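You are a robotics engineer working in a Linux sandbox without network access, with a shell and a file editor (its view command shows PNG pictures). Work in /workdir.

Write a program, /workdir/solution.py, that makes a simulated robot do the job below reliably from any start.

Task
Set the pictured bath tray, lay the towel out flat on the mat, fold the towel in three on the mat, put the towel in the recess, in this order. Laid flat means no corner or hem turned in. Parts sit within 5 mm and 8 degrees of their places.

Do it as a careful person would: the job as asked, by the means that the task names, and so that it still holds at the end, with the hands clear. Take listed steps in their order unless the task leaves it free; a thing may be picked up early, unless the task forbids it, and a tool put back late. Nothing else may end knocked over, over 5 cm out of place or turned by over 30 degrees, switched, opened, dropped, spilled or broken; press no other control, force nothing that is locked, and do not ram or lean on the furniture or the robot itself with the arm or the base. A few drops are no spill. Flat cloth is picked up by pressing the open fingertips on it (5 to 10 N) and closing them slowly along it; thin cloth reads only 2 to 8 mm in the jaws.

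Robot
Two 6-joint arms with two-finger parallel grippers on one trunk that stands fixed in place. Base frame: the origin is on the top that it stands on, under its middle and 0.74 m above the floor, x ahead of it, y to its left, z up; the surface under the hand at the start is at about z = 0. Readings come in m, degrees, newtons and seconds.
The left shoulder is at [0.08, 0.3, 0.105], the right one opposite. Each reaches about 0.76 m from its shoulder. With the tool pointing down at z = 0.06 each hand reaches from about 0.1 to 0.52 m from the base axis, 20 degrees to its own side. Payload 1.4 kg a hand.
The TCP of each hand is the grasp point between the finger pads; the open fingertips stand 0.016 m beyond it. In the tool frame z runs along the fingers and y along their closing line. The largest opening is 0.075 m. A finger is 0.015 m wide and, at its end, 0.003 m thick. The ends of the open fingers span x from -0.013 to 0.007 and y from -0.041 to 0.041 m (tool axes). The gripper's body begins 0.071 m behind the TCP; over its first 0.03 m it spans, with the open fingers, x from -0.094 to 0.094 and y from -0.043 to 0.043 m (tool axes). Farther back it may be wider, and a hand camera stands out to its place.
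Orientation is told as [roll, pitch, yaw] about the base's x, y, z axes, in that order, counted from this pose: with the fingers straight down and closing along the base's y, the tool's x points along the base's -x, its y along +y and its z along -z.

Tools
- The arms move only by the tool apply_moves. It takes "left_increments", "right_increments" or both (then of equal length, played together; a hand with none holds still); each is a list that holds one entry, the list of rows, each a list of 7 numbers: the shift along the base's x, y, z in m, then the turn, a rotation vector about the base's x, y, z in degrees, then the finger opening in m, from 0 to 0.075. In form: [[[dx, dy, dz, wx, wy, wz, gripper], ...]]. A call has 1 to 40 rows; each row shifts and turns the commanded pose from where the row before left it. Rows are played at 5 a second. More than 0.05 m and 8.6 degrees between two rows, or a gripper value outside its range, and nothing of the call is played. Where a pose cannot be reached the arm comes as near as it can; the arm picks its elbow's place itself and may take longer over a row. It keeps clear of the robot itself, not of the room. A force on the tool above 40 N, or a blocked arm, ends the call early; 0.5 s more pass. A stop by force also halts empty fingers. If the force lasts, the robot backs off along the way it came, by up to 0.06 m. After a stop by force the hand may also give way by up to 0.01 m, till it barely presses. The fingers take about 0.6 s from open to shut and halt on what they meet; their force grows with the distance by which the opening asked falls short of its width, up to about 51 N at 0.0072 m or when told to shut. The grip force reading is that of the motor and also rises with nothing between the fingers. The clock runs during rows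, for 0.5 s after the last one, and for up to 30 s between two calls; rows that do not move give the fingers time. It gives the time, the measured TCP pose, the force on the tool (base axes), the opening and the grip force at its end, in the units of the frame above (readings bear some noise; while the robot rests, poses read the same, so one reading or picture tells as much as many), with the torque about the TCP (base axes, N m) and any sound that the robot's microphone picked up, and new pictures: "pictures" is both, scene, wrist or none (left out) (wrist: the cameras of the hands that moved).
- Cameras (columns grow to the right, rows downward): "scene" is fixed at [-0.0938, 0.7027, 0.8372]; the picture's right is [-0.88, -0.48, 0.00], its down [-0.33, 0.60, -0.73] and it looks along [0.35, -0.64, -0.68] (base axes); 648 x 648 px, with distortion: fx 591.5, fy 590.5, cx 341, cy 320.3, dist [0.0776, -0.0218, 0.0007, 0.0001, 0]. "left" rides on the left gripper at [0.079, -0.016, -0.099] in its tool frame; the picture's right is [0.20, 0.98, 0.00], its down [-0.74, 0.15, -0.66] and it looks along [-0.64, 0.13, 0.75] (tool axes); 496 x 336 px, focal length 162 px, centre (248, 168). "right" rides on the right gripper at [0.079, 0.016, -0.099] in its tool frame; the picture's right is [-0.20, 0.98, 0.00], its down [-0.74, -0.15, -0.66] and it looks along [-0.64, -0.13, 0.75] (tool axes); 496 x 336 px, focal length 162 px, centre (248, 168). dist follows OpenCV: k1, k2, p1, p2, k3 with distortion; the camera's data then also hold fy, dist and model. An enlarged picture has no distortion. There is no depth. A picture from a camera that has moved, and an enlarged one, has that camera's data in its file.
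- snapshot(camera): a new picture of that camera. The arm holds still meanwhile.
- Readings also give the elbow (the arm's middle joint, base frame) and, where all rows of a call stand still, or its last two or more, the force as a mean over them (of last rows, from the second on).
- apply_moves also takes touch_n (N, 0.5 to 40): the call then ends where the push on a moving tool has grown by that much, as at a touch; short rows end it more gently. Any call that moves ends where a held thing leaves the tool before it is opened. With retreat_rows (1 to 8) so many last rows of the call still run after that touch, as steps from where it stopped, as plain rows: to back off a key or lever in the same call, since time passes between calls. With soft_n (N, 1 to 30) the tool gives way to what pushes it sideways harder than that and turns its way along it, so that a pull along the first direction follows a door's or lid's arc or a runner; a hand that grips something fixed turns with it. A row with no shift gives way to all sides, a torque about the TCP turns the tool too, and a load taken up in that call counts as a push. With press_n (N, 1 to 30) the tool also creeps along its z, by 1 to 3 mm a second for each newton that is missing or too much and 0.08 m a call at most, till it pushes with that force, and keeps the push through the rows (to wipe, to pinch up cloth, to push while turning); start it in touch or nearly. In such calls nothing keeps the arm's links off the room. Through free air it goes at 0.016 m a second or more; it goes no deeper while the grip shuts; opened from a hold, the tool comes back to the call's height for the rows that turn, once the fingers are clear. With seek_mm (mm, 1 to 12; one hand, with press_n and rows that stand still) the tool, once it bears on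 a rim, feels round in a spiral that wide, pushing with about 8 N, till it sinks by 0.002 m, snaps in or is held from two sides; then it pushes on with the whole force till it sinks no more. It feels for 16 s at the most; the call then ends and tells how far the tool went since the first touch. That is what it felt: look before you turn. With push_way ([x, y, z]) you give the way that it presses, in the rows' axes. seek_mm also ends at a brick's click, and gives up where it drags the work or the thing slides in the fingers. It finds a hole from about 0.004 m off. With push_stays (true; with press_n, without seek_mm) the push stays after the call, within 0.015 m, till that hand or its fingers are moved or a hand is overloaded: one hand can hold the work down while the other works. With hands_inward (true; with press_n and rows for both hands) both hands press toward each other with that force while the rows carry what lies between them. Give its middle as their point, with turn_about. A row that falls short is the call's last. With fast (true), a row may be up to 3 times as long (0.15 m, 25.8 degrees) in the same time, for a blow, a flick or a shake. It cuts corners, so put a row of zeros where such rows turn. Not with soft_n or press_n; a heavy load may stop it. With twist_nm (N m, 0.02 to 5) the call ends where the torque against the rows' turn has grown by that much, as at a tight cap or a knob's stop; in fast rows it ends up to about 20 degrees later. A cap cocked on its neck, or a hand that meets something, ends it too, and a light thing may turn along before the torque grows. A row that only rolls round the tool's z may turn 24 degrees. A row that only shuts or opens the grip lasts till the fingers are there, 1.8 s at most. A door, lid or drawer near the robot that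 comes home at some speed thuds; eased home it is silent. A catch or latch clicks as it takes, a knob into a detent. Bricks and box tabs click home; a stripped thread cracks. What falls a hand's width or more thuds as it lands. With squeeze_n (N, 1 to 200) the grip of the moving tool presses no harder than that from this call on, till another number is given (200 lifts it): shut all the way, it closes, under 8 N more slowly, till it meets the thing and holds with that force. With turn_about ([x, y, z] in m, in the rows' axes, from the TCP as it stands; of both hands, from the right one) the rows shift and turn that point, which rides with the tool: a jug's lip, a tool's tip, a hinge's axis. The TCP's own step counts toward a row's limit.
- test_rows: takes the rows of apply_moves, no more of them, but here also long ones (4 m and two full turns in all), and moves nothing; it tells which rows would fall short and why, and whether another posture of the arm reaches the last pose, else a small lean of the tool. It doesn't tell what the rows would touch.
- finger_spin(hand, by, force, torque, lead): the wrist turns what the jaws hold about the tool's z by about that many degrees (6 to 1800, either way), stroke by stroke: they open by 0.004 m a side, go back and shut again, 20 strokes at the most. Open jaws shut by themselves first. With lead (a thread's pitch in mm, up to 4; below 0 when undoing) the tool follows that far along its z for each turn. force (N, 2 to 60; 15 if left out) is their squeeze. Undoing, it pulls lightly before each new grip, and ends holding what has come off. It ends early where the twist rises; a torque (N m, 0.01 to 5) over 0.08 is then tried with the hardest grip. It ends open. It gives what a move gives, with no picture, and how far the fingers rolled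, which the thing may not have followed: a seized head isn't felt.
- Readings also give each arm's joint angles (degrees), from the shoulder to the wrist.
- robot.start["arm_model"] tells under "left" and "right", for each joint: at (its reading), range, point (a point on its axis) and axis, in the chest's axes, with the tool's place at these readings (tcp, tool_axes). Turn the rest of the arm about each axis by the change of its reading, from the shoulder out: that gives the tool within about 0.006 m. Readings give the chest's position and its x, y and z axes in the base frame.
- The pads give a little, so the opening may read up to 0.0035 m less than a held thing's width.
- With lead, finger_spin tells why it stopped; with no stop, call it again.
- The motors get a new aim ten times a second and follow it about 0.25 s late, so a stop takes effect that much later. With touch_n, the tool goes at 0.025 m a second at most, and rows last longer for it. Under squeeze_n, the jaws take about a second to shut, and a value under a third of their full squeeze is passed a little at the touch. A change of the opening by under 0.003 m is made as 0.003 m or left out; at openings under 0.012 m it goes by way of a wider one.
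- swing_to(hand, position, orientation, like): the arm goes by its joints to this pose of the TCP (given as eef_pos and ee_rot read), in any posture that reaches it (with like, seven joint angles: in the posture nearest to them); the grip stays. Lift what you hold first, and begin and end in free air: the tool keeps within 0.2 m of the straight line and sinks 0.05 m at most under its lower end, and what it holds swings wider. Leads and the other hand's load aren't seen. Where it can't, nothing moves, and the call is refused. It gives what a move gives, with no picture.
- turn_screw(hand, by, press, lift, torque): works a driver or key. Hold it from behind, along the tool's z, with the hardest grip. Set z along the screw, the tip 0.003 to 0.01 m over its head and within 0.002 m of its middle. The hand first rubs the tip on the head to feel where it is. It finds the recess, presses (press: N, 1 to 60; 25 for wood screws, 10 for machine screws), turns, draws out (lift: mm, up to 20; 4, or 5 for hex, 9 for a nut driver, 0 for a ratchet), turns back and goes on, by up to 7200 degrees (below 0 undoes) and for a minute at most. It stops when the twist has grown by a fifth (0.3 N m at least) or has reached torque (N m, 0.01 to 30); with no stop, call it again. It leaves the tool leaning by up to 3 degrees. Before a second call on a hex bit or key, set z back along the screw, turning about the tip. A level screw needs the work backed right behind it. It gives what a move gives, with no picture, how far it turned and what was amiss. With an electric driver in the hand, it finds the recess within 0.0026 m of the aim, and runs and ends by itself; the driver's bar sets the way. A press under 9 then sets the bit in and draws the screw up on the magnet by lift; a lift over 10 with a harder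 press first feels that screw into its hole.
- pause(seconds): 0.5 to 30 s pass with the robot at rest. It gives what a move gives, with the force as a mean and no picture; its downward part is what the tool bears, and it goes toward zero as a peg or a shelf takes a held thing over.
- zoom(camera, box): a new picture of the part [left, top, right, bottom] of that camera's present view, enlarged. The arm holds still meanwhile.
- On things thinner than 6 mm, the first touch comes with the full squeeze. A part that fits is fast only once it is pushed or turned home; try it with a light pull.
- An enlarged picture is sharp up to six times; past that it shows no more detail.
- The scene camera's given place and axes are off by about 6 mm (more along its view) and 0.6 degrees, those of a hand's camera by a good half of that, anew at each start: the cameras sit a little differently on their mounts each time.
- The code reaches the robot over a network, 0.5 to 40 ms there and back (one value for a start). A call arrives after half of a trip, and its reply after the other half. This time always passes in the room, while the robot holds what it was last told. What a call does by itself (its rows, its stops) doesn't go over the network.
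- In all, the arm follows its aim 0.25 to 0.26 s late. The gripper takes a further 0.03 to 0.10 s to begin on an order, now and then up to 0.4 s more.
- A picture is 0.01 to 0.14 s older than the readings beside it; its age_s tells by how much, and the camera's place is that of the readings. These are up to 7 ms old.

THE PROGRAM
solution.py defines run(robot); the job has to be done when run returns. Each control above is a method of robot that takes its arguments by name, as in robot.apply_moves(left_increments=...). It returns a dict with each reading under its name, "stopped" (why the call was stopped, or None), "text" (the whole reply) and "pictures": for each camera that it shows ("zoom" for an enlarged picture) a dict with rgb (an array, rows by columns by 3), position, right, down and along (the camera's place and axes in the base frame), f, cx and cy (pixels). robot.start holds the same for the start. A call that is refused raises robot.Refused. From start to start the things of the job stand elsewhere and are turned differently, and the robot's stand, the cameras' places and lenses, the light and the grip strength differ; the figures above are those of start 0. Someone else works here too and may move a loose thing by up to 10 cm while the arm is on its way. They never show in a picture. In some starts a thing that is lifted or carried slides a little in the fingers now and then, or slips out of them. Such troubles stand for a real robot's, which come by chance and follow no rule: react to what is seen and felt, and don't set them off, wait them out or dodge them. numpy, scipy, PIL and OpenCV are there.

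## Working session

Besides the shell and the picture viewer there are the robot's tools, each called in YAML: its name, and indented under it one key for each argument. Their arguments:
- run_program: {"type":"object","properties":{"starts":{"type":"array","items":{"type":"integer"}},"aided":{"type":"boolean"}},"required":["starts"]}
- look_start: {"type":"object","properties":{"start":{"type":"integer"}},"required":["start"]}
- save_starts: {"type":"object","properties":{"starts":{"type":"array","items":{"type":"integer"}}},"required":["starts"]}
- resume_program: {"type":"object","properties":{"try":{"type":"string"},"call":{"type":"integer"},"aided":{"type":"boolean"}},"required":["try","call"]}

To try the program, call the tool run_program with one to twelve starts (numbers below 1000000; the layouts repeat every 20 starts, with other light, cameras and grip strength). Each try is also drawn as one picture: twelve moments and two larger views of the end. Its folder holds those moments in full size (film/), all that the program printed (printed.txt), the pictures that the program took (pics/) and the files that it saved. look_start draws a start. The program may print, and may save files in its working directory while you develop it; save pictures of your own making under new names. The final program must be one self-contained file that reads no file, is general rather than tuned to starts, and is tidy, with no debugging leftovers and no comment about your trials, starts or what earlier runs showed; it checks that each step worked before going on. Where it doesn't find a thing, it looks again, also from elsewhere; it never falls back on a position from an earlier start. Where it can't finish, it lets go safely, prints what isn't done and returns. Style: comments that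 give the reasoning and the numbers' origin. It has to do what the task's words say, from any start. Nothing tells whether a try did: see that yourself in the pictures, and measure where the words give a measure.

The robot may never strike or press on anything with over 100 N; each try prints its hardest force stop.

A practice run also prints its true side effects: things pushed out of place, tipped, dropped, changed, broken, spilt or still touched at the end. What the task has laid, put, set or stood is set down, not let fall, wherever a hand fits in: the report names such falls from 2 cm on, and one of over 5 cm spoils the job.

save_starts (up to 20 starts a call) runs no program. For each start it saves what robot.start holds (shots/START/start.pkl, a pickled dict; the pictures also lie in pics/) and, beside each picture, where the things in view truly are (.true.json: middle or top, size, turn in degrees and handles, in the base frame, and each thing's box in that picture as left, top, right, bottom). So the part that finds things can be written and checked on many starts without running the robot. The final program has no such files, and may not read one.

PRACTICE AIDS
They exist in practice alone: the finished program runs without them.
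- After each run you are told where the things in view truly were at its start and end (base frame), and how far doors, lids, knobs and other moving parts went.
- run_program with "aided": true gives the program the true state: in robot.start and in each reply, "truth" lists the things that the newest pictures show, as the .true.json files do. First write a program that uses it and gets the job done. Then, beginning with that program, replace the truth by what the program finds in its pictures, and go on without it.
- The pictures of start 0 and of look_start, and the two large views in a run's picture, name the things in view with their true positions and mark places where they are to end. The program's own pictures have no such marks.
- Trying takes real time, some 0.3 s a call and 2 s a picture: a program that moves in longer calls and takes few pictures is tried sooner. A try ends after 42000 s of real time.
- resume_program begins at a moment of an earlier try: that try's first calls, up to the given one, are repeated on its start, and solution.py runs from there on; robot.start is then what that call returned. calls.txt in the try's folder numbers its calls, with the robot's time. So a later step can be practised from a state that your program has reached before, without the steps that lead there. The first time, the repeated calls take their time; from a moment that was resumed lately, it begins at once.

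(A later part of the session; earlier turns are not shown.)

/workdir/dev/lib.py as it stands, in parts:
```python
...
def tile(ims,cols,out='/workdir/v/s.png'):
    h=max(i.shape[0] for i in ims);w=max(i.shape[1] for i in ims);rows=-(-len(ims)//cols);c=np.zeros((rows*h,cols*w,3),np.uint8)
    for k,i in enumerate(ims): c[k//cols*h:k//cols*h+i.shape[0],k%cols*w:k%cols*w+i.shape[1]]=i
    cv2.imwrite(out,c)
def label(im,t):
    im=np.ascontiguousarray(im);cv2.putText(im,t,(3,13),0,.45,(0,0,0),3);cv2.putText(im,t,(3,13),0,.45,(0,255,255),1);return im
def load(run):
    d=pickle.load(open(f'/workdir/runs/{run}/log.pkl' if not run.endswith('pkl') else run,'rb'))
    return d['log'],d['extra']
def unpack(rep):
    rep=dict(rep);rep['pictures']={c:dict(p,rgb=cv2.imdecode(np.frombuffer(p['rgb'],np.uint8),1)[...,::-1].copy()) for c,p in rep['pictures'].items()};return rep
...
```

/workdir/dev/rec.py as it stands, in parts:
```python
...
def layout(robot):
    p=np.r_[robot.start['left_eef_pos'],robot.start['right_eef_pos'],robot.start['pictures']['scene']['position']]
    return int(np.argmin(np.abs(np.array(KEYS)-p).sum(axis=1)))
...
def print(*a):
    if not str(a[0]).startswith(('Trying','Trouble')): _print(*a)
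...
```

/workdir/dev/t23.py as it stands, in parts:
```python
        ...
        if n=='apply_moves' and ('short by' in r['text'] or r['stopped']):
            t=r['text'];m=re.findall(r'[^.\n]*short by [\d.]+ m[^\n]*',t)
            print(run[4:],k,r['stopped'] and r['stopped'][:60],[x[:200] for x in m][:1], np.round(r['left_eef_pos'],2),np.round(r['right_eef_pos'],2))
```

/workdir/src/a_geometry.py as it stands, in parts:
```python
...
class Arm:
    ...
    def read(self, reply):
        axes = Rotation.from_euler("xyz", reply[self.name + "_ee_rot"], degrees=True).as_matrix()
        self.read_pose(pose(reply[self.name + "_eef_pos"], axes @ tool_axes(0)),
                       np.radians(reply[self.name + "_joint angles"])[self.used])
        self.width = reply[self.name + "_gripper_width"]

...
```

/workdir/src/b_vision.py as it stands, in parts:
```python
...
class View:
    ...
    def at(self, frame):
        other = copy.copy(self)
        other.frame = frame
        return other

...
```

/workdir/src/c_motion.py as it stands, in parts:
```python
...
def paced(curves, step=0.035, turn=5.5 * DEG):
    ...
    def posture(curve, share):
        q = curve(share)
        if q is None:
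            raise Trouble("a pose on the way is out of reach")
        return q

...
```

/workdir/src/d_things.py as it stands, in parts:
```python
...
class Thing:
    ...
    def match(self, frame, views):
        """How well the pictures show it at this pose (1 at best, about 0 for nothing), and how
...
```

```bash
cd /workdir; cat > dev/t57.py <<'EOF'
import sys,re
for s in sys.argv[2:]:
    out=[]
    for l in open(f'/workdir/runs/{sys.argv[1]}_start{s}/notes.txt'):
        m=re.match(r'\[(\d+) (\d+)s\] (.*)',l)
        if not m: continue
        k,t,x=m.groups()
        if x.startswith('TOWEL ') and 'size' in x:
            g=re.match(r'TOWEL (\w+) (\d) (\w+) ([\d.]+) size \[([^\]]*)\] fill ([\d.]+) blunt ([\d.]+) short ([\d.]+) at \[([^\]]*)\] (-?\d+)(?: \| open ([\d.]+))?',x)
            sz=[round(float(v)*1000) for v in g[5].split()];at=[round(float(v)*1000) for v in g[9].split()]
            out.append(f'<{k}: {float(g[4]):.2f}/{g[11]} {sz[0]}x{sz[1]} b{float(g[7])*1000:.0f} @{at[0]},{at[1]},{g[10]}>')
        elif x.startswith('span'): p=x.split();out.append(f'LAY{p[3]}(s{p[1][2:]}{p[2][0]} h{p[6][2:]} r{p[4][2:]})')
        elif x.startswith('tow '): out.append('TOW'+x.split()[1])
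        elif x.startswith('fold '): out.append('FOLD'+x.split()[1])
        elif x.startswith('  widths'): out.append('w'+re.sub(r'0\.|\s+(?=\])|(?<=\[)\s+','',x[9:x.index(']')+1]))
        elif x.startswith('  carry'): out.append('carry')
        elif x.startswith(('TROUBLE','FAILED')): out.append('!'+x[8:50].replace('the ','')+'!')
        elif x.startswith(('TRAY DONE','FLAT','FOLDED')): out.append(x[:9].strip()+f'@{t}')
        elif x.startswith('tray loose'): out.append('loose'+x.split()[3][0])
    print(f'## {s}:',' '.join(out))
EOF
python3 dev/t57.py 013 8 9 10 12 15 17 18 19
```

```text
## 8: TRAY DONE@283 <295: 0.35/0.36 196x252 b41 @398,439,7> <319: 0.81/0.82 297x295 b8 @446,111,-30> !fingers have no hold on towel! <343: 0.79/0.8 303x286 b7 @445,108,-33> LAY-1(s194T h145 r16) <371: 0.90/0.9 289x305 b3 @301,84,4> TOW1 <399: 0.98/0.98 295x299 b6 @361,71,0> FLAT@484 FOLD1 w[21  181] w[194 138] <425: 0.65/0.66 205x306 b12 @327,70,0> FOLD-1 w[13 12] w[112 109] w[112 109] w[11  108] <456: 0.37/0.4 126x299 b20 @389,69,-1> !a fold did not come out straight! <459: 0.39/0.4 130x306 b24 @390,66,0> LAY-1(s204T h145 r16) <487: 0.47/0.46 175x314 b9 @269,45,0> LAY1(s277F h16 r172) <519: 0.47/0.48 271x264 b54 @484,63,-44> !a move was cut short by robot's guard! <541: 0.34/0.34 125x290 b8 @437,71,-13> <559: 0.34/0.33 135x278 b9 @373,390,-13> <582: 0.31/0.35 124x331 b42 @416,62,22> LAY1(s248F h175 r148) <614: 0.71/0.72 253x296 b7 @424,99,-26> LAY-1(s204T h145 r172) <639: 0.92/0.92 276x306 b2 @312,71,4> TOW1 <662: 0.98/0.99 294x297 b2 @361,62,-2> FLAT@922 FOLD1 w[206 173] <686: 0.65/0.66 207x304 b2 @329,56,0> FOLD-1 w[118 108] w[107 106] <709: 0.41/0.42 128x305 b5 @369,53,2> !a fold did not come out straight! <713: 0.42/0.42 130x310 b6 @371,51,2> LAY1(s232T h175 r172) <742: 0.51/0.52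 213x311 b3 @459,42,14> !fingers have no hold on towel! <761: 0.53/0.53 210x310 b3 @418,53,-4> LAY1(s261T h175 r172)
## 9: TRAY DONE@294 <245: 0.25/0.26 147x229 b11 @485,517,-24> <267: 0.33/0.35 145x260 b36 @451,111,-12> LAY1(s262F h145 r172) <298: 0.41/0.43 230x318 b38 @393,177,-5> LAY-1(s202F h145 r172) !a move was cut short by robot's guard! <329: 0.97/0.99 298x296 b3 @286,176,2> TOW1 <354: 0.98/0.98 298x297 b3 @363,178,-2> FLAT@528 FOLD1 w[214 136] w[204 145] <380: 0.65/0.68 209x309 b4 @325,163,-4> FOLD-1 w[136 123] w[113 126] w[108 045] !a move was cut short by robot's guard! <412: 0.40/0.4 144x306 b5 @393,171,1> !a fold did not come out straight! <416: 0.40/0.4 143x314 b3 @395,166,1> LAY-1(s233T h145 r172) <442: 0.50/0.51 181x308 b5 @263,183,-2> LAY-1(s236T h145 r172) <468: 0.64/0.66 198x319 b3 @282,168,-4> LAY1(s226T h115 r16) <498: 0.84/0.86 272x300 b4 @399,170,6> TOW-1 <517: 0.98/0.99 298x296 b4 @350,171,-3> FLAT@806 FOLD1 w[193 133] !a move was cut short by robot's guard! <546: 0.76/0.78 243x304 b2 @333,174,-5> !a fold did not come out straight! <550: 0.77/0.78 245x307 b2 @333,173,-5> LAY-1(s221T h145 r172) !a pose on way is out of reach! <578: 0.80/0.8 244x318 b7 @297,169,-1> LAY1(s226T h115 r16) <609: 0.84/0.85 258x303 b2 @391,177,-1> TOW-1 <628: 0.96/0.98 292x298 b3 @347,167,-1> FLAT@1002 FOLD1 w[nan 149] !a move was cut short by robot's guard! <655: 0.82/0.84 250x308 b2 @330,165,0> !a fold did not come out straight! !he towel could not be folded and put into !
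## 10: !mouthwash does not go into its place! TRAY DONE@339 <340: 0.20/0.24 125x230 b23 @364,333,-6> <364: 0.66/0.68 251x276 b35 @421,72,-20> LAY1(s224F h175 r16) !a pose on way is out of reach! <392: 0.40/0.42 185x302 b26 @187,88,1> !a move was cut short by robot's guard! <397: 0.41/0.42 190x304 b23 @190,89,1> <415: 0.45/0.46 292x213 b18 @380,66,-13> LAY-1(s298F h145 r172) <443: 0.58/0.59 290x295 b22 @223,84,36> LAY1(s242T h175 r172) <474: 0.97/0.98 296x297 b2 @375,63,-6> FLAT@608 FOLD1 w[217 175] w[209 171] w[203 173] <502: 0.68/0.69 210x299 b6 @318,74,-7> FOLD-1 w[123 123] w[113 131] w[111 117] w[111 11] <534: 0.40/0.42 124x307 b3 @385,58,-1> !a fold did not come out straight! <537: 0.41/0.42 126x309 b8 @386,57,-1> LAY-1(s237T h145 r172) <564: 0.65/0.65 194x304 b3 @266,73,0> !fingers have no hold on towel! <580: 0.64/0.65 194x301 b4 @271,71,-1> LAY-1(s204T h145 r16) <606: 0.59/0.6 192x306 b6 @285,73,1> <624: 0.63/0.64 191x304 b5 @329,374,27> <648: 0.57/0.61 290x191 b21 @449,68,-38> LAY-1(s203F h145 r16) <677: 0.63/0.63 193x303 b4 @273,61,-9> LAY1(s233T h175 r172) <705: 0.98/0.99 297x303 b3 @371,65,0> FLAT@999 FOLD1 w[202 167] <729: 0.65/0.65 213x294 b2 @328,71,-3> FOLD-1 w[121 081] w[117 081] w[115 081] <755: 0.35/0.37 123x305 b6 @373,59,-5> FOLDED@1068 !folded towel is out of reach! <758: 0.35/0.37 123x306 b7 @373,58,-5> !folded towel is out of reach! <761: 0.35/0.37 123x306 b6 @373,58,-5> !folded towel is out of reach! <764: 0.35/0.37 123x306 b7 @373,58,-5> !folded towel is out of reach! <767: 0.35/0.37 123x306 b6 @373,59,-4> !towel does not go into recess! <770: 0.36/0.37 125x311 b6 @374,56,-5> LAY-1(s215T h145 r16)
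## 12: TRAY DONE@250 <235: 0.34/0.37 194x265 b131 @431,358,-15> <259: 0.72/0.75 290x258 b16 @458,105,-28> !a move was cut short by robot's guard! <282: 0.34/0.35 110x327 b6 @450,58,0> LAY1(s237T h175 r148) <308: 0.46/0.47 154x334 b4 @427,56,2> LAY-1(s253F h145 r172) <337: 0.57/0.57 288x285 b9 @265,42,-10> <354: 0.81/0.8 294x300 b2 @328,326,43> <378: 0.77/0.8 300x292 b5 @421,110,-23> LAY-1(s217T h145 r172) <405: 0.97/0.98 292x305 b1 @299,51,-2> LAY1(s227T h175 r148) <429: 0.98/0.97 298x297 b2 @354,64,1> FLAT@635 FOLD1 w[215 171] w[212 162] w[207 146] w[205 148] <457: 0.66/0.66 206x306 b4 @307,55,0> FOLD-1 !a pose on way is out of reach! <473: 0.65/0.67 206x301 b5 @305,53,1> !a fold did not come out straight! <476: 0.67/0.67 208x305 b6 @306,54,1> LAY-1(s216T h145 r172) <504: 0.98/0.99 296x299 b2 @322,71,1> TOW1 !fingers have no hold on towel! <523: 0.98/0.99 298x297 b2 @328,76,2> FLAT@787 FOLD1 w[203 188] <545: 0.67/0.7 205x299 b2 @298,73,2> FOLD-1 w[117 113] w[109 113] w[105 106] <571: 0.39/0.41 122x297 b6 @344,74,6> FOLDED@856 carry <595: 0.39/0.4 297x121 b3 @368,-190,1>
## 15: TRAY DONE@287 <232: 0.28/0.29 139x257 b19 @385,528,-12> <248: 0.39/0.41 178x342 b26 @436,192,4> LAY1(s186F h13 r16) <277: 0.74/0.76 312x244 b27 @364,204,0> !a move was cut short by robot's guard! <299: 0.40/0.42 328x130 b32 @394,151,-39> !a move was cut short by robot's guard! <319: 0.46/0.48 169x300 b11 @344,180,20> <337: 0.73/0.75 307x237 b15 @349,455,-46> <355: 0.74/0.76 315x229 b5 @412,208,-27> !a move was cut short by robot's guard! <377: 0.41/0.42 132x321 b13 @396,149,12> LAY-1(s237T h145 r172) !a pose on way is out of reach! <410: 0.68/0.71 228x307 b16 @257,162,-11> LAY1(s224T h115 r16) <436: 0.88/0.88 274x297 b8 @387,162,-1> TOW-1 <457: 0.95/0.98 293x295 b10 @334,169,3> !fingers have no hold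 on towel! <473: 0.98/0.99 299x295 b3 @338,172,3> TOW1 <495: 0.98/1.0 297x300 b3 @364,167,-1> FLAT@832 FOLD1 w[2   146] <521: 0.69/0.72 211x300 b3 @323,173,4> FOLD-1 w[121 128] w[128 123] w[12  nan] w[113   nan] <553: 0.40/0.44 125x302 b5 @409,176,11> !a fold did not come out straight! <556: 0.42/0.44 126x305 b3 @414,170,11> LAY-1(s202T h145 r172) !a pose on way is out of reach! <588: 0.52/0.53 172x307 b3 @258,160,-4> LAY1(s196T h13 r16) <614: 0.93/0.95 285x303 b3 @381,172,0> TOW-1 <634: 0.99/0.99 301x296 b3 @353,170,-1> FLAT@1062 FOLD1 w[182 13] <658: 0.60/0.62 190x305 b5 @312,168,-3> !a fold did not come out straight! <661: 0.62/0.62 196x308 b2 @313,168,-3>
## 17: !a move was stopped in row 4 (right hand): ! TRAY DONE@275 looseF looseF <235: 0.26/0.25 155x212 b29 @444,440,21> !fingers have no hold on towel! <256: 0.26/0.25 156x207 b28 @445,438,7> <283: 0.42/0.42 207x236 b31 @496,74,38> LAY-1(s282F h145 r172) <318: 0.48/0.42 162x537 b26 @216,140,3> LAY1(s233T h175 r172) <346: 0.75/0.72 245x336 b16 @424,96,-16> LAY-1(s237F h145 r172) <373: 1.03/0.98 313x305 b3 @333,58,-3> TOW1 <395: 0.99/0.96 302x300 b3 @375,64,-5> TOW-1 <416: 1.04/1.0 322x301 b4 @341,69,0> FLAT@620 FOLD1 w[nan nan] w[nan 061] <448: 0.86/0.68 274x648 b11 @223,234,9> !a fold did not come out straight! <457: 0.82/0.68 271x576 b11 @234,199,8> LAY1(s236F h175 r172) <489: 0.76/0.74 281x302 b7 @422,95,-23> LAY-1(s206F h145 r148) <518: 0.76/0.72 301x299 b4 @329,65,-4> LAY1(s236F h145 r172) !a pose on way is out of reach! <550: 0.39/0.39 187x489 b10 @233,12,3> <572: 1.65/0.75 357x786 b6 @206,502,18> !towel is no longer where it was! <586: 1.26/0.75 337x821 b3 @233,474,13> <610: 0.74/0.72 277x326 b17 @430,96,-11> LAY-1(s213F h145 r172) <638: 0.98/0.93 291x400 b4 @297,110,-1> LAY1(s236T h175 r172) <663: 1.03/0.98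 301x306 b5 @372,70,-1> FLAT@1055 FOLD1 w[223 184] w[194 178] <689: 0.91/0.87 289x307 b4 @322,67,2> !a fold did not come out straight! <692: 0.92/0.87 292x312 b3 @323,70,3> TOW1
## 18: !soap is no longer where it was! TRAY DONE@290 <257: 0.27/0.29 144x239 b22 @461,442,-33> <275: 0.38/0.4 143x349 b20 @464,91,16> LAY1(s199F h145 r148) <305: 0.71/0.72 286x277 b34 @358,98,-1> !fingers have no hold on towel! <321: 0.71/0.72 283x282 b29 @357,99,1> LAY-1(s234F h145 r172) <348: 0.89/0.88 272x301 b2 @313,58,0> TOW1 <367: 0.88/0.88 273x300 b2 @369,72,0> TOW-1 <389: 0.97/0.97 299x297 b4 @325,67,2> LAY1(s208T h175 r16) <415: 0.98/1.0 298x299 b3 @367,70,2> FLAT@610 FOLD1 w[198 166] <439: 0.61/0.63 193x311 b5 @334,60,1> !a fold did not come out straight! <442: 0.63/0.63 195x315 b5 @335,58,0> LAY-1(s198T h145 r16) <465: 0.83/0.84 265x309 b3 @298,75,9> LAY1(s204T h175 r16) <490: 0.99/0.99 301x295 b3 @365,63,-1> FLAT@740 FOLD1 w[186 171] <514: 0.60/0.63 183x303 b6 @325,60,-1> !a fold did not come out straight! <517: 0.61/0.63 185x305 b12 @326,63,-1> LAY-1(s197T h145 r16) <542: 0.90/0.91 275x309 b2 @312,74,4> TOW1 <561: 0.99/1.0 299x297 b3 @359,76,0> TOW-1 <579: 1.00/1.0 298x297 b3 @349,72,0> FLAT@877 FOLD1 w[202 155] <603: 0.65/0.65 204x315 b4 @313,68,-1> FOLD-1 w[128 115] w[104 105] <627: 0.40/0.43 126x300 b2 @353,77,-2> FOLDED@953 carry <654: 0.39/0.41 300x127 b3 @370,-189,2> !folded towel is out of reach! <660: 0.40/0.41 300x127 b3 @371,-190,1> !folded towel is out of reach! <666: 0.40/0.41 301x126 b2 @371,-189,2> !folded towel is out of reach! <672: 0.39/0.41 302x124 b3 @371,-192,0> !towel does not go into recess! !he towel could not be folded and put into !
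## 19: !fingers missed dish! TRAY DONE@298 <254: 0.40/0.41 224x237 b31 @358,412,-46> <273: 0.69/0.68 292x278 b18 @421,160,-27> !fingers have no hold on towel! <292: 0.68/0.68 310x265 b22 @417,164,-31> !a pose on way is out of reach! <305: 0.68/0.68 311x265 b21 @418,162,-31> LAY-1(s192F h145 r172) !a move was cut short by robot's guard! ! move was stopped in row 16 (right hand): !
```

```bash
cd /workdir/dev; cat t47.py | cut -c1-250; grep -n "def walk" -A22 lib.py | cut -c1-200; grep -A8 "fold 1" ../runs/013_start12/notes.txt | tail -22 | cut -c1-210; ls -la ../runs/013_start12/log.pkl
```

```text
from lib import *
ims=[]
for a in sys.argv[2:]:
    s,k0,k1=a.split(':');log,_=load(f'{sys.argv[1]}_start{s}')
    for j in range(int(k0),int(k1)+1):
        n,kw,rep,_=log[j]
        if n in('zoom','snapshot'):
            p=list(unpack(rep)['pictures'].values())[0];im=p['rgb'][...,::-1];im=cv2.resize(im,None,fx=336/im.shape[0],fy=336/im.shape[0],interpolation=cv2.INTER_AREA);ims.append(label(im,f'{s}:{j} {kw["camera"]}'))
        else:
            t={t['name']:t for t in rep.get('truth') or []}.get('towel')
            print(j,round(rep['time_s']),[k[0]+str(len(v[0])) for k,v in kw.items() if 'incr' in k],(np.array(rep['right_eef_pos'])*1000).round(),rep['right_ee_rot'],rep['right_gripper_width'],rep['stopped'] or '',(np.array(t['own_corners'])*1000).ro
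tile(ims,4)
31:def walk(run):
32-    """redo the calibration along a log; yields (index, arm, view, is_zoom, truth, rig)"""
33-    log,_=load(run);st=Stub();st.start=unpack(log[0][2]);rig=Rig(st);truth={};views=[];last={}
34-    for k,(name,kw,rep,wall) in enumerate(log):
35-        for t in rep.get('truth') or []: truth[t['name']]=dict(t,seen=k)
36-        if 'left_ee_rot' in rep:
37-            for a in rig.arms:a.read(rep)
38-        if name not in('snapshot','zoom'): continue
39-        st.rep=rep=unpack(rep)
40-        if kw['camera']=='scene':
41-            p=list(rep['pictures'].values())[0];views.append(View(p,camera_pose(p)));yield k,None,views[-1],name=='zoom',truth,rig;continue
42-        arm=getattr(rig,kw['camera'])
43-        if name=='zoom':
44-            v=rig.view(arm,rep['pictures']['zoom']).at(last[arm].frame);v.fitted=last[arm].fitted;yield k,arm,v,True,truth,rig;continue
45-        v=last[arm]=rig.look(arm)
46-        if rig.survey is None:
47-            views.append(v)
48-            if arm is rig.right:
49-                tray=find_rectangle(views,like_wood,TRAY_HALF,TRAY_TOP);mat=find_rectangle(views,like_mat,np.full(2,MAT_HALF),0.0)
50-                rig.survey=Survey(rig.arms,tray,mat);rig.room=Room(rig.survey)
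51-                for a,w in zip(rig.arms,views[-2:]):
52-                    w=w.at(a.camera());w.frame,w.fitted=rig.survey.locate(w,a,a.q);last[a]=w;yield k,a,w,False,truth,rig
53-        else: yield k,arm,v,False,truth,rig
[429 635s] fold 1 0.127 0.2
[429 635s] pinch {'left': (array([0.492, 0.187]), -269, 0, 0.0, 0.034), 'right': (array([ 0.492, -0.058]), -269, 16, 0.0, 0.034)}
[436 648s] pressed l: tip[492. 187.  -0.] F[1.7, 1.0, 8.7] w0.0346 r: tip[492. -52.   3.] F[4.3, 2.1, 7.3] w0.0342
[437 654s] shut l: tip[495. 180.   0.] F[2.2, 0.6, 6.2] w0.0032 r: tip[491. -50.   2.] F[-4.9, -2.5, 5.4] w0.0042
[440 657s]   widths [0.215 0.171] gone [0. 0.] [array([371., 184.,   9.]), array([384., -46.,   7.])]
[443 659s]   widths [0.212 0.162] gone [0.022 0.   ] [array([354., 176.,  25.]), array([369., -55.,  16.])]
[446 660s]   widths [0.207 0.146] gone [0.039 0.   ] [array([335., 175.,  27.]), array([372., -53.,  25.])]
[449 662s]   widths [0.205 0.148] gone [0.045 0.   ] [array([330., 177.,  26.]), array([372., -52.,  26.])]
[450 662s] PEEK folded
--
[523 787s] fold 1 0.126 0.2
[523 787s] pinch {'left': (array([0.455, 0.197]), -268, 0, 0.0, 0.048), 'right': (array([ 0.46 , -0.036]), -64, 0, 0.0, 0.048)}
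[531 801s] pressed l: tip[456. 197.  -0.] F[0.4, 1.1, 8.1] w0.048 r: tip[461. -36.   1.] F[4.5, 1.4, 9.3] w0.048
[532 803s] shut l: tip[455. 195.  -0.] F[-2.1, 0.2, 7.5] w0.0038 r: tip[466. -31.   1.] F[-7.5, -3.5, 4.9] w0.0035
[535 805s]   widths [0.203 0.188] gone [0. 0.] [array([348., 194.,  12.]), array([360., -37.,   6.])]
[536 805s] PEEK folded
[539 808s] down l: tip[348. 194.  27.] F[0.1, 0.2, -1.8] w0.0038 r: tip[352. -34.  27.] F[-0.5, -0.2, -2.1] w0.0035
[540 809s] released l: tip[348. 194.  28.] F[0.8, 0.2, -2.3] w0.0477 r: tip[340. -40.  25.] F[3.3, 2.4, 0.4] w0.048
[545 818s] TOWEL True 1 True 0.67 size [0.205 0.299] fill 0.948 blunt 0.0019 short 0.19 at [0.298 0.073] 2 | open 0.7 top 0.03 (207,-76,3) (348,-72,24) (313,220,11) (193,219,3)
-rw-r--r-- 1 agent agent 19926723 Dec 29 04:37 ../runs/013_start12/log.pkl
```

```bash
cd /workdir/dev; cat > t58.py <<'EOF'
from lib import *
import re
# per fold: last left & right width views, peeks, and the result zoom
ims=[]
for a in sys.argv[2:]:
    s,which=a.split(':');log,_=load(f'{sys.argv[1]}_start{s}');N=[re.match(r'\[(\d+) \d+s\] (.*)',l) for l in open(f'../runs/{sys.argv[1]}_start{s}/notes.txt')];N=[(int(m[1]),m[2]) for m in N if m]
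    F=[i for i,(k,x) in enumerate(N) if x.startswith('PEEK folded')]
    for w in which.split(','):
        i=F[int(w)];k=N[i][0];kw=[kk for kk,x in N[:i] if x.startswith('  widths')][-1];ke=[kk for kk,x in N[i:] if x.startswith('TOWEL')][0]
        for j in (kw-1,kw,k,ke):
            p=list(unpack(log[j][2])['pictures'].values())[0];im=p['rgb'][...,::-1];im=cv2.resize(im,None,fx=300/im.shape[0],fy=300/im.shape[0],interpolation=cv2.INTER_AREA);ims.append(label(im,f'{s}:{j} {log[j][1]["camera"]}'))
tile(ims,4)
EOF
python3 t58.py 013 12:0,1,2 8:0,1
```

```text
(no output)
```

View /workdir/v/s.png

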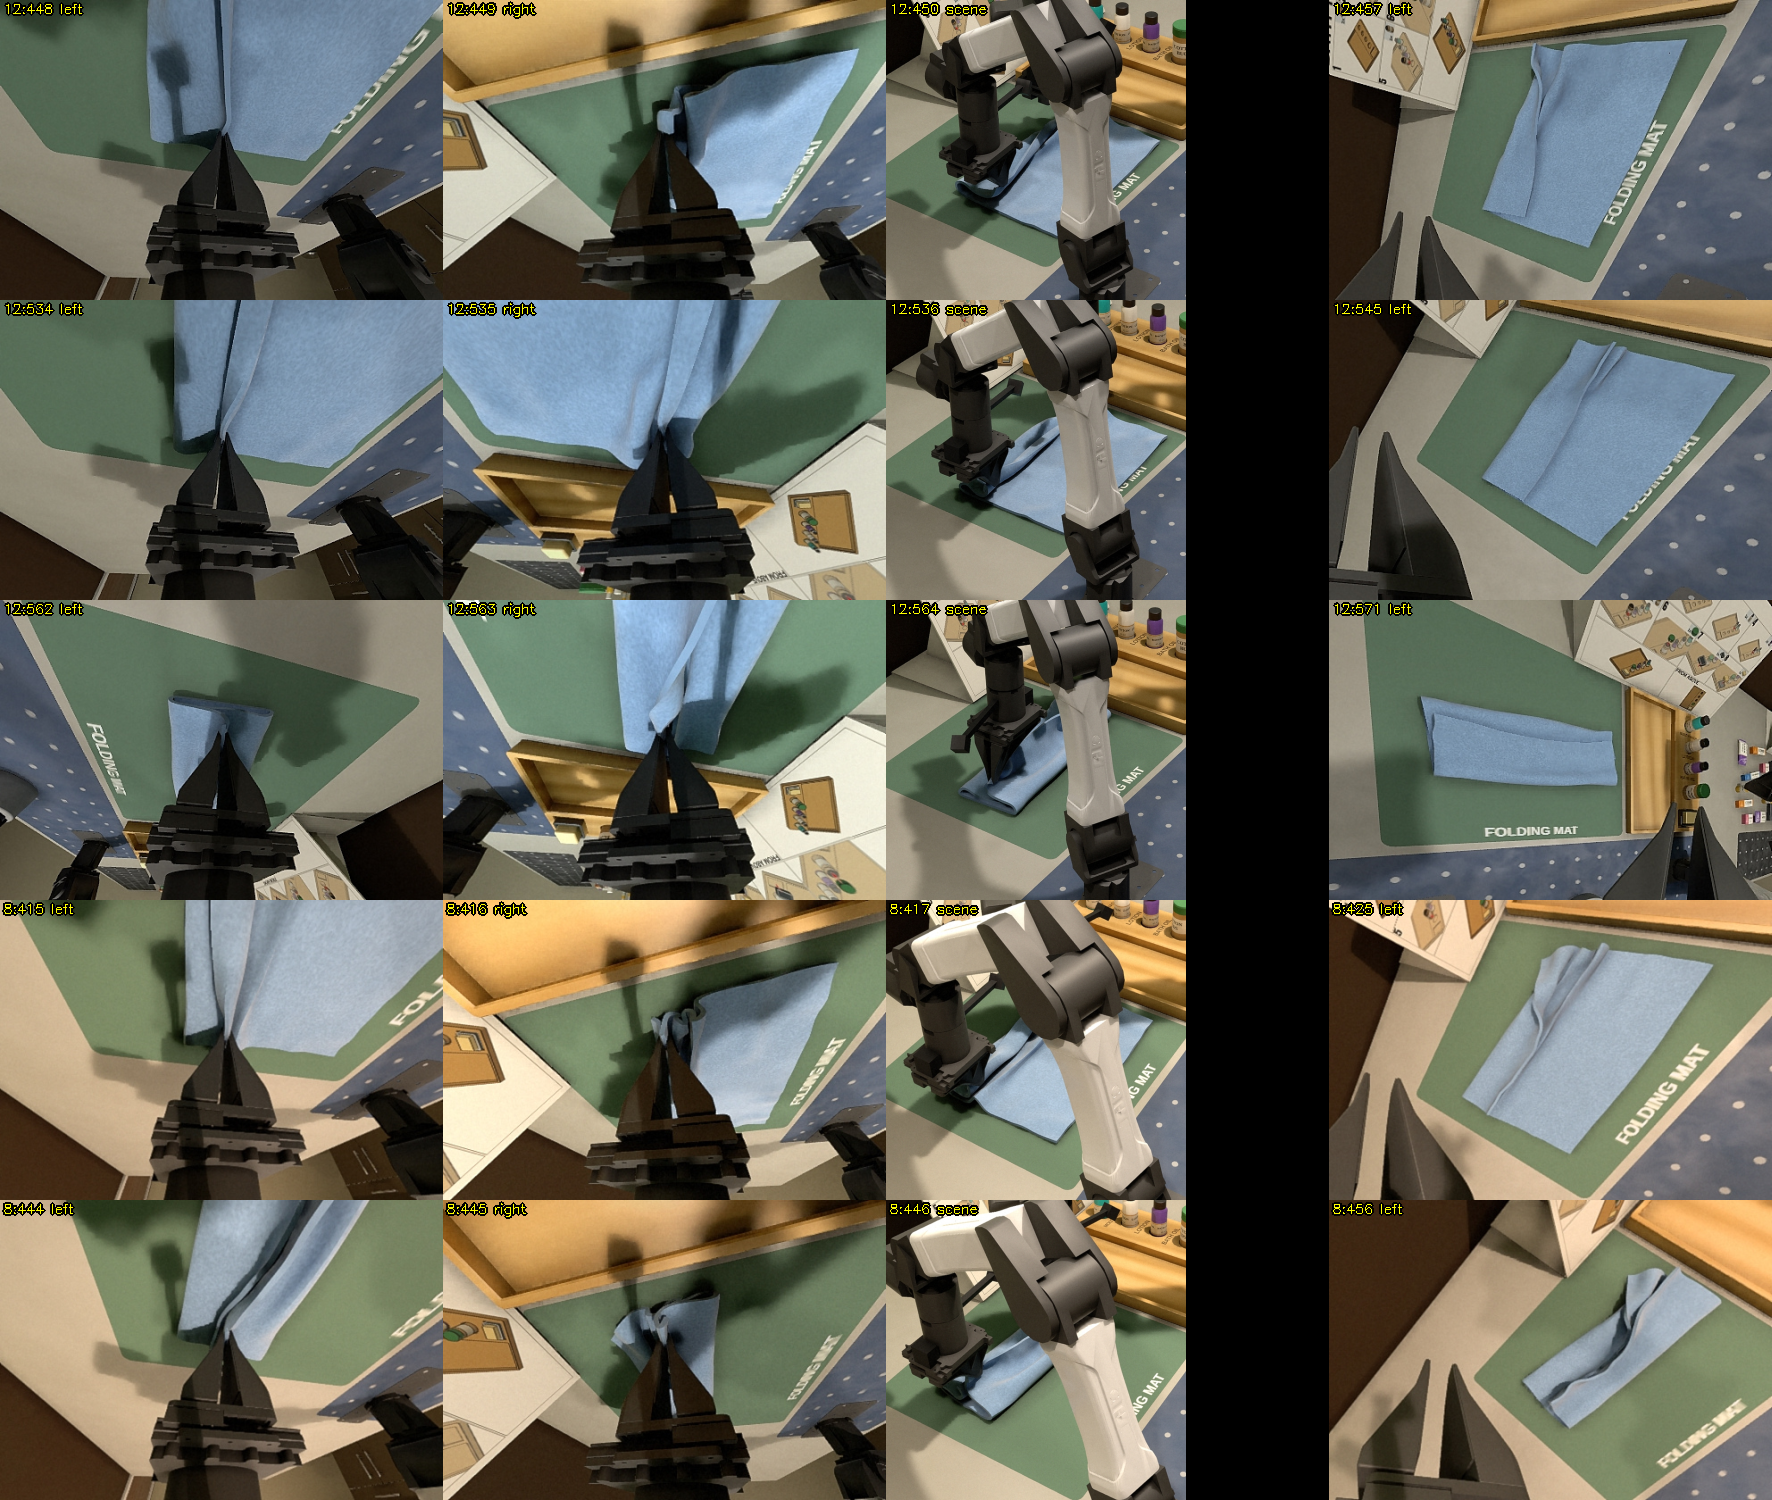

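```bash
cd /workdir/dev; cat > t59.py <<'EOF'
from lib import *
import re
for s in sys.argv[2:]:
    log,_=load(f'{sys.argv[1]}_start{s}');N=[re.match(r'\[(\d+) \d+s\] (.*)',l) for l in open(f'../runs/{sys.argv[1]}_start{s}/notes.txt')];N=[(int(m[1]),m[2]) for m in N if m]
    for i,(k,x) in enumerate(N):
        if x.startswith(('TROUBLE','FAILED')) and ('guard' in x or 'on the way' in x or 'stopped' in x):
            n,kw,r,_=log[k];prev=[y.split()[0] for _,y in N[max(0,i-3):i]]
            t=re.findall(r'[^.\n]*short by [\d.]+ m[^\n]*?(?:\. |\n|$)',r.get('text',''))
            j=lambda a:' '.join('%.0f'%v for i,v in enumerate(r[a+'_joint angles']) if i!=2)
            print(s,k,x[8:32],prev[-2:],[a[0]+str(len(v[0])) for a,v in kw.items() if 'incr' in a],'P'*('press_n' in kw),*[f"{a[0]}{(np.array(r[a+'_eef_pos'])*1000).round().astype(int)} q {j(a)}" for a in('left','right')] if 'left_eef_pos' in r else '')
            if t: print('      ',re.sub(r'\s+',' ',t[0])[:200])
EOF
python3 t59.py 013 8 9 10 12 13 15 17 19
```

```text
8 532 a move was cut short by  ['pressed', 'shut'] ['l17', 'r17']  l[461 168 323] q 13 24 33 86 88 47 r[409 -12 298] q 38 36 18 87 86 -2
       right hand out of reach, approached as far as the arm can: row 13 (row 13: joint 4 at its end (1 is at the shoulder); short by 0.02 m and 5.0 degrees) 
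9 317 a move was cut short by  ['span', 'PEEK'] ['l19', 'r19']  l[210 285  56] q 5 -13 132 63 89 -2 r[193  98  50] q 66 37 72 67 88 49
       left hand out of reach, approached as far as the arm can: row 17 (row 17: the arm would meet the robot's body; short by 0.008 m and 1.0 degrees) 
9 404 a move was cut short by  ['down', 'released'] ['l5', 'r5']  l[407 288  54] q -6 20 98 63 88 78 r[402  56  46] q 49 61 31 81 88 -38
       right hand out of reach, approached as far as the arm can: row 1 (row 1: joint 4 at its end (1 is at the shoulder); short by 0.023 m and 2.0 degrees) 
9 538 a move was cut short by  ['down', 'released'] ['l5', 'r5']  l[380 298  80] q -7 12 102 66 90 77 r[364  78  51] q 53 59 32 82 88 -33
       right hand out of reach, approached as far as the arm can: row 2 (row 2: joint 4 at its end (1 is at the shoulder); short by 0.023 m and 1.0 degrees) 
9 571 a pose on the way is out ['down', 'released'] ['l5', 'r5'] P l[201 299  21] q 2 8 128 65 91 -2 r[192  72  30] q 64 28 92 54 87 64
9 649 a move was cut short by  ['down', 'released'] ['l5', 'r5']  l[371 303 130] q -7 13 89 77 90 55 r[368  71 125] q 53 50 32 83 88 -36
       right hand out of reach, approached as far as the arm can: row 4 (row 4: joint 4 at its end (1 is at the shoulder); short by 0.011 m and 1.0 degrees) 
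10 381 a pose on the way is out ['span', 'PEEK'] [] 
10 394 a move was cut short by  ['TOWEL', 'pinch'] ['l40']  l[151 161 449] q 35 -42 77 80 84 106 r[ 297 -300  250] q 0 -15 89 80 90 0
       left hand out of reach, approached as far as the arm can: row 5 (row 5: the arm can't take that pose from this posture; short by 0.028 m and 4.0 degrees) 
12 273 a move was cut short by  ['pressed', 'shut'] ['l17', 'r17']  l[425 176 353] q 15 15 38 84 89 26 r[435 -72 344] q 37 30 20 87 95 -44
       right hand out of reach, approached as far as the arm can: row 16 (row 16: joint 4 at its end (1 is at the shoulder); short by 0.01 m and 2.0 degrees) 
12 465 a pose on the way is out ['pressed', 'shut'] ['l5', 'r5'] P l[230 175  17] q 19 -19 148 46 82 112 r[226 -64  20] q 60 16 111 53 92 -30
15 290 a move was cut short by  ['pressed', 'shut'] ['l20', 'r20']  l[301 249 200] q 15 -4 90 83 90 -21 r[478  64 209] q 40 49 21 69 89 9
       right hand out of reach, approached as far as the arm can: row 9 (row 9: the arm can't take that pose from this posture; short by 0.009 m and 1.0 degrees) 
15 310 a move was cut short by  ['pressed', 'shut'] ['l18', 'r18']  l[292 282 171] q -2 -3 96 84 90 38 r[427 115 176] q 48 54 16 73 91 18
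       right hand out of reach, approached as far as the arm can: row 6 (row 6: the arm can't take that pose from this posture; short by 0.011 m and 1.0 degrees) 
15 368 a move was cut short by  ['pressed', 'shut'] ['l17', 'r17']  l[374 273 263] q 2 5 68 84 89 16 r[457  51 269] q 36 44 17 77 86 52
       right hand out of reach, approached as far as the arm can: row 11 (row 11: the arm can't take that pose from this posture; short by 0.02 m and 4.0 degrees) 
15 400 a pose on the way is out ['down', 'released'] ['l5', 'r5'] P l[200 308  27] q -1 11 126 68 92 -0 r[195  62  29] q 63 27 94 54 87 61
15 578 a pose on the way is out ['down', 'released'] ['l5', 'r5'] P l[213 295  26] q 4 15 122 69 90 -11 r[191  75  28] q 63 29 92 56 86 73
17 153 a move was stopped in ro ['last', 'gripped'] ['r4']  l[249 433 242] q -34 -15 91 80 91 0 r[ 227 -420   71] q -31 -15 129 57 86 -41
17 536 a pose on the way is out ['span', 'PEEK'] [] 
19 297 a pose on the way is out ['pair', 'pinch'] ['l4', 'r4']  l[508 215  47] q 8 52 47 79 94 47 r[482  22  51] q 38 64 24 76 96 20
19 324 a move was cut short by  ['span', 'PEEK'] ['l19', 'r19']  l[487 234 300] q 6 26 34 82 88 24 r[494  37 324] q 38 48 3 70 90 -6
       right hand out of reach, approached as far as the arm can: row 1 (row 1: joint 3 at its end (1 is at the shoulder); short by 0.017 m and 2.0 degrees) 
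19 332  move was stopped in row ['PEEK', 'TROUBLE'] ['r16']  l[487 237 120] q 7 42 48 82 92 19 r[ 532 -217  310] q 10 44 1 88 91 0
```

```bash
cd /workdir/dev; cat > t60.py <<'EOF'
from lib import *
for s in sys.argv[2:]:
    log,_=load(f'{sys.argv[1]}_start{s}');last=None;o=[]
    for k,(n,kw,r,_) in enumerate(log):
        for t in r.get('truth') or []:
            if t['name']=='bath tray':
                p=np.r_[t['centre'][:2],t['yaw']/1000]
                if last is not None and abs(p-last).max()>.004: o.append(f"{k}:{(p*1000).round().astype(int)}")
                if last is None or abs(p-last).max()>.004: last=p
    print(s,*o[:12])
EOF
python3 t60.py 013 11 14 16; cd ..; python3 dev/t57.py 013 11 14 16 | cut -c1-1000; grep "dish" runs/013_start13/notes.txt | cut -c1-130 | sed -n '2,14p'
```

```text
11 555:[ 293 -161  -66] 608:[ 293 -147  -69] 609:[ 283 -133  -76] 610:[326  -3 -88] 719:[ 298 -117 -101] 723:[ 294 -134 -103]
14 418:[ 293 -173  -67] 527:[ 286 -167  -70] 528:[ 265 -165  -80]
16 691:[ 350 -229  -91] 692:[ 339 -217 -102] 693:[ 330 -197 -104] 694:[ 320 -204 -101] 728:[ 339 -187 -108]
## 11: TRAY DONE@254 <235: 0.38/0.39 218x254 b28 @407,438,3> <259: 0.93/0.96 294x294 b5 @425,98,-23> LAY-1(s214T h145 r16) <284: 1.00/1.0 301x302 b4 @325,54,-6> LAY1(s244T h175 r172) <310: 0.98/0.98 299x299 b4 @378,67,-2> TOW-1 !fingers have no hold on towel! <326: 0.98/0.97 297x299 b3 @377,68,-2> FLAT@431 FOLD1 w[205 178] <350: 0.65/0.67 210x304 b1 @347,65,-3> FOLD-1 w[119 114] w[11  107] <373: 0.40/0.41 122x303 b2 @391,60,2> !a fold did not come out straight! <376: 0.41/0.41 123x310 b2 @395,59,1> LAY-1(s209T h145 r16) <401: 0.64/0.64 191x303 b4 @269,86,1> LAY1(s201T h145 r148) <427: 0.99/0.99 302x297 b4 @353,74,-2> FLAT@592 FOLD1 w[204   nan] <451: 0.69/0.7 215x303 b2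 @304,83,-8> FOLD-1 w[126 107] w[113 106] <475: 0.40/0.41 123x303 b4 @345,77,-10> FOLDED@666 carry <507: 0.38/0.39 293x126 b4 @361,-194,4> !folded towel is out of reach! <516: 0.38/0.39 293x126 b4 @360,-195,4> !folded towel is out of reach! <525: 0.38/0.39 294x126 b4 @360,-194,4> !folded towel is out of reach! <534: 0.38
## 14: TRAY DONE@252 <225: 0.28/0.29 158x235 b90 @331,429,-28> !a move was stopped in row 3 (left hand): t! <240: 0.31/0.32 165x248 b80 @330,434,-27> <262: 0.47/0.5 259x248 b19 @453,73,-36> LAY-1(s188F h145 r172) <288: 0.78/0.79 283x298 b2 @298,77,11> LAY1(s239T h175 r172) <318: 0.96/0.98 293x298 b5 @378,61,-3> FLAT@444 FOLD1 w[203 171] <342: 0.68/0.68 212x307 b3 @344,63,0> FOLD-1 w[107 127] w[096 102] <368: 0.35/0.38 116x300 b4 @397,65,4> FOLDED@520 carry <393: 0.33/0.34 288x145 b5 @352,-202,0> !folds have come apart! <396: 0.35/0.34 297x149 b5 @356,-218,4> !a move was stopped in row 4 (right hand): ! <409: 0.35/0.34 298x151 b2 @358,-218,5> <428: 0.58/0.59 312x208 b7 @373,99,17> looseF LAY-1(s274F h145 r172) !a move was stopped in row 4 (right hand): ! looseF <460: 0.56/0.58 203x296 b14 @243,44,-9> LAY-1(s237F h145 r172) looseF <488: 0.83/0.81 292x306 b3 @300,88,15> LAY1(s236T h175 r172) <519: 0.94/0.96 290x295 b5 @368,60,-3> TOW-1 looseF looseT <538: 0.93/0.93 297x308 b4 @353,48,3> T
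## 16: !mouthwash does not go into its place! !fingers missed soap! TRAY DONE@390 <368: 0.36/0.37 215x239 b49 @356,446,14> <392: 0.77/0.79 263x294 b11 @421,100,-17> LAY-1(s223T h145 r172) <416: 0.88/0.88 273x302 b14 @307,64,4> LAY1(s225T h175 r148) <444: 0.98/0.98 298x299 b5 @371,81,-7> FLAT@551 FOLD1 w[192 171] <466: 0.78/0.79 261x303 b3 @350,78,-6> !a fold did not come out straight! <469: 0.79/0.79 263x307 b3 @353,81,-6> LAY-1(s223T h145 r172) <493: 0.97/0.97 293x303 b2 @297,50,-1> LAY1(s224T h175 r148) <520: 0.99/0.98 295x303 b4 @369,77,-2> FLAT@682 FOLD1 w[212 14] w[206 146] <546: 0.70/0.7 221x304 b3 @341,73,0> FOLD-1 w[135 095] w[111 096] <568: 0.37/0.38 123x299 b3 @388,77,-4> FOLDED@750 carry <597: 0.34/0.36 293x112 b7 @357,-192,6> !folded towel is out of reach! <606: 0.34/0.36 293x112 b8 @357,-192,6> !folded towel is out of reach! <615: 0.34/0.36 293x112 b6 @357,-191,6> !folded towel is out of reach! <624: 0.34/0.36 293x112 b6 @357,-192,6> !towel does not go into recess! <633: 0
[21 48s] stock 4 dish 1.39 err(-0,-0,-1) tilt 0/0 yaw -2
[134 138s] stock 3 dish 1.37 err(-0,-0,-1) tilt 0/0 yaw -0
[136 147s] stock 4 dish 1.41 err(0,0,-1) tilt 0/0 yaw 1
[219 247s] stock 3 dish 1.6 err(-0,-0,-2) tilt 0/0 yaw 1
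[267 301s] pick plan dish 0.1 tilt 21 0.075 table
[290 326s] CHECK dish 0 True 2.09 [ 0.3 -1.5  0.8] err(-0,-1,1) tilt 1/0 yaw -0 [0.307, -0.451, 0.009]
[290 326s] pick plan dish 0.0 tilt 1 0.075 table
[315 351s] CHECK dish 0 True 2.16 [ 0.2 -1.2  0.6] err(0,-1,1) tilt 1/0 yaw -1 [0.304, -0.458, 0.009]
[315 351s] pick plan dish 0.0 tilt 15 0.075 table
[338 374s] CHECK dish 0 True 1.97 [ 0.4 -1.5  0.5] err(-0,-1,1) tilt 1/0 yaw -0 [0.306, -0.459, 0.009]
[338 374s] pick plan dish 0.5 tilt 0 0.075 table
[365 400s] CHECK dish 0 True 2.19 [-0.9 -1.7  1.2] err(-1,-1,1) tilt 1/0 yaw -0 [0.304, -0.457, 0.009]
[365 400s] pick plan dish 0.0 tilt 29 0.075 table
```

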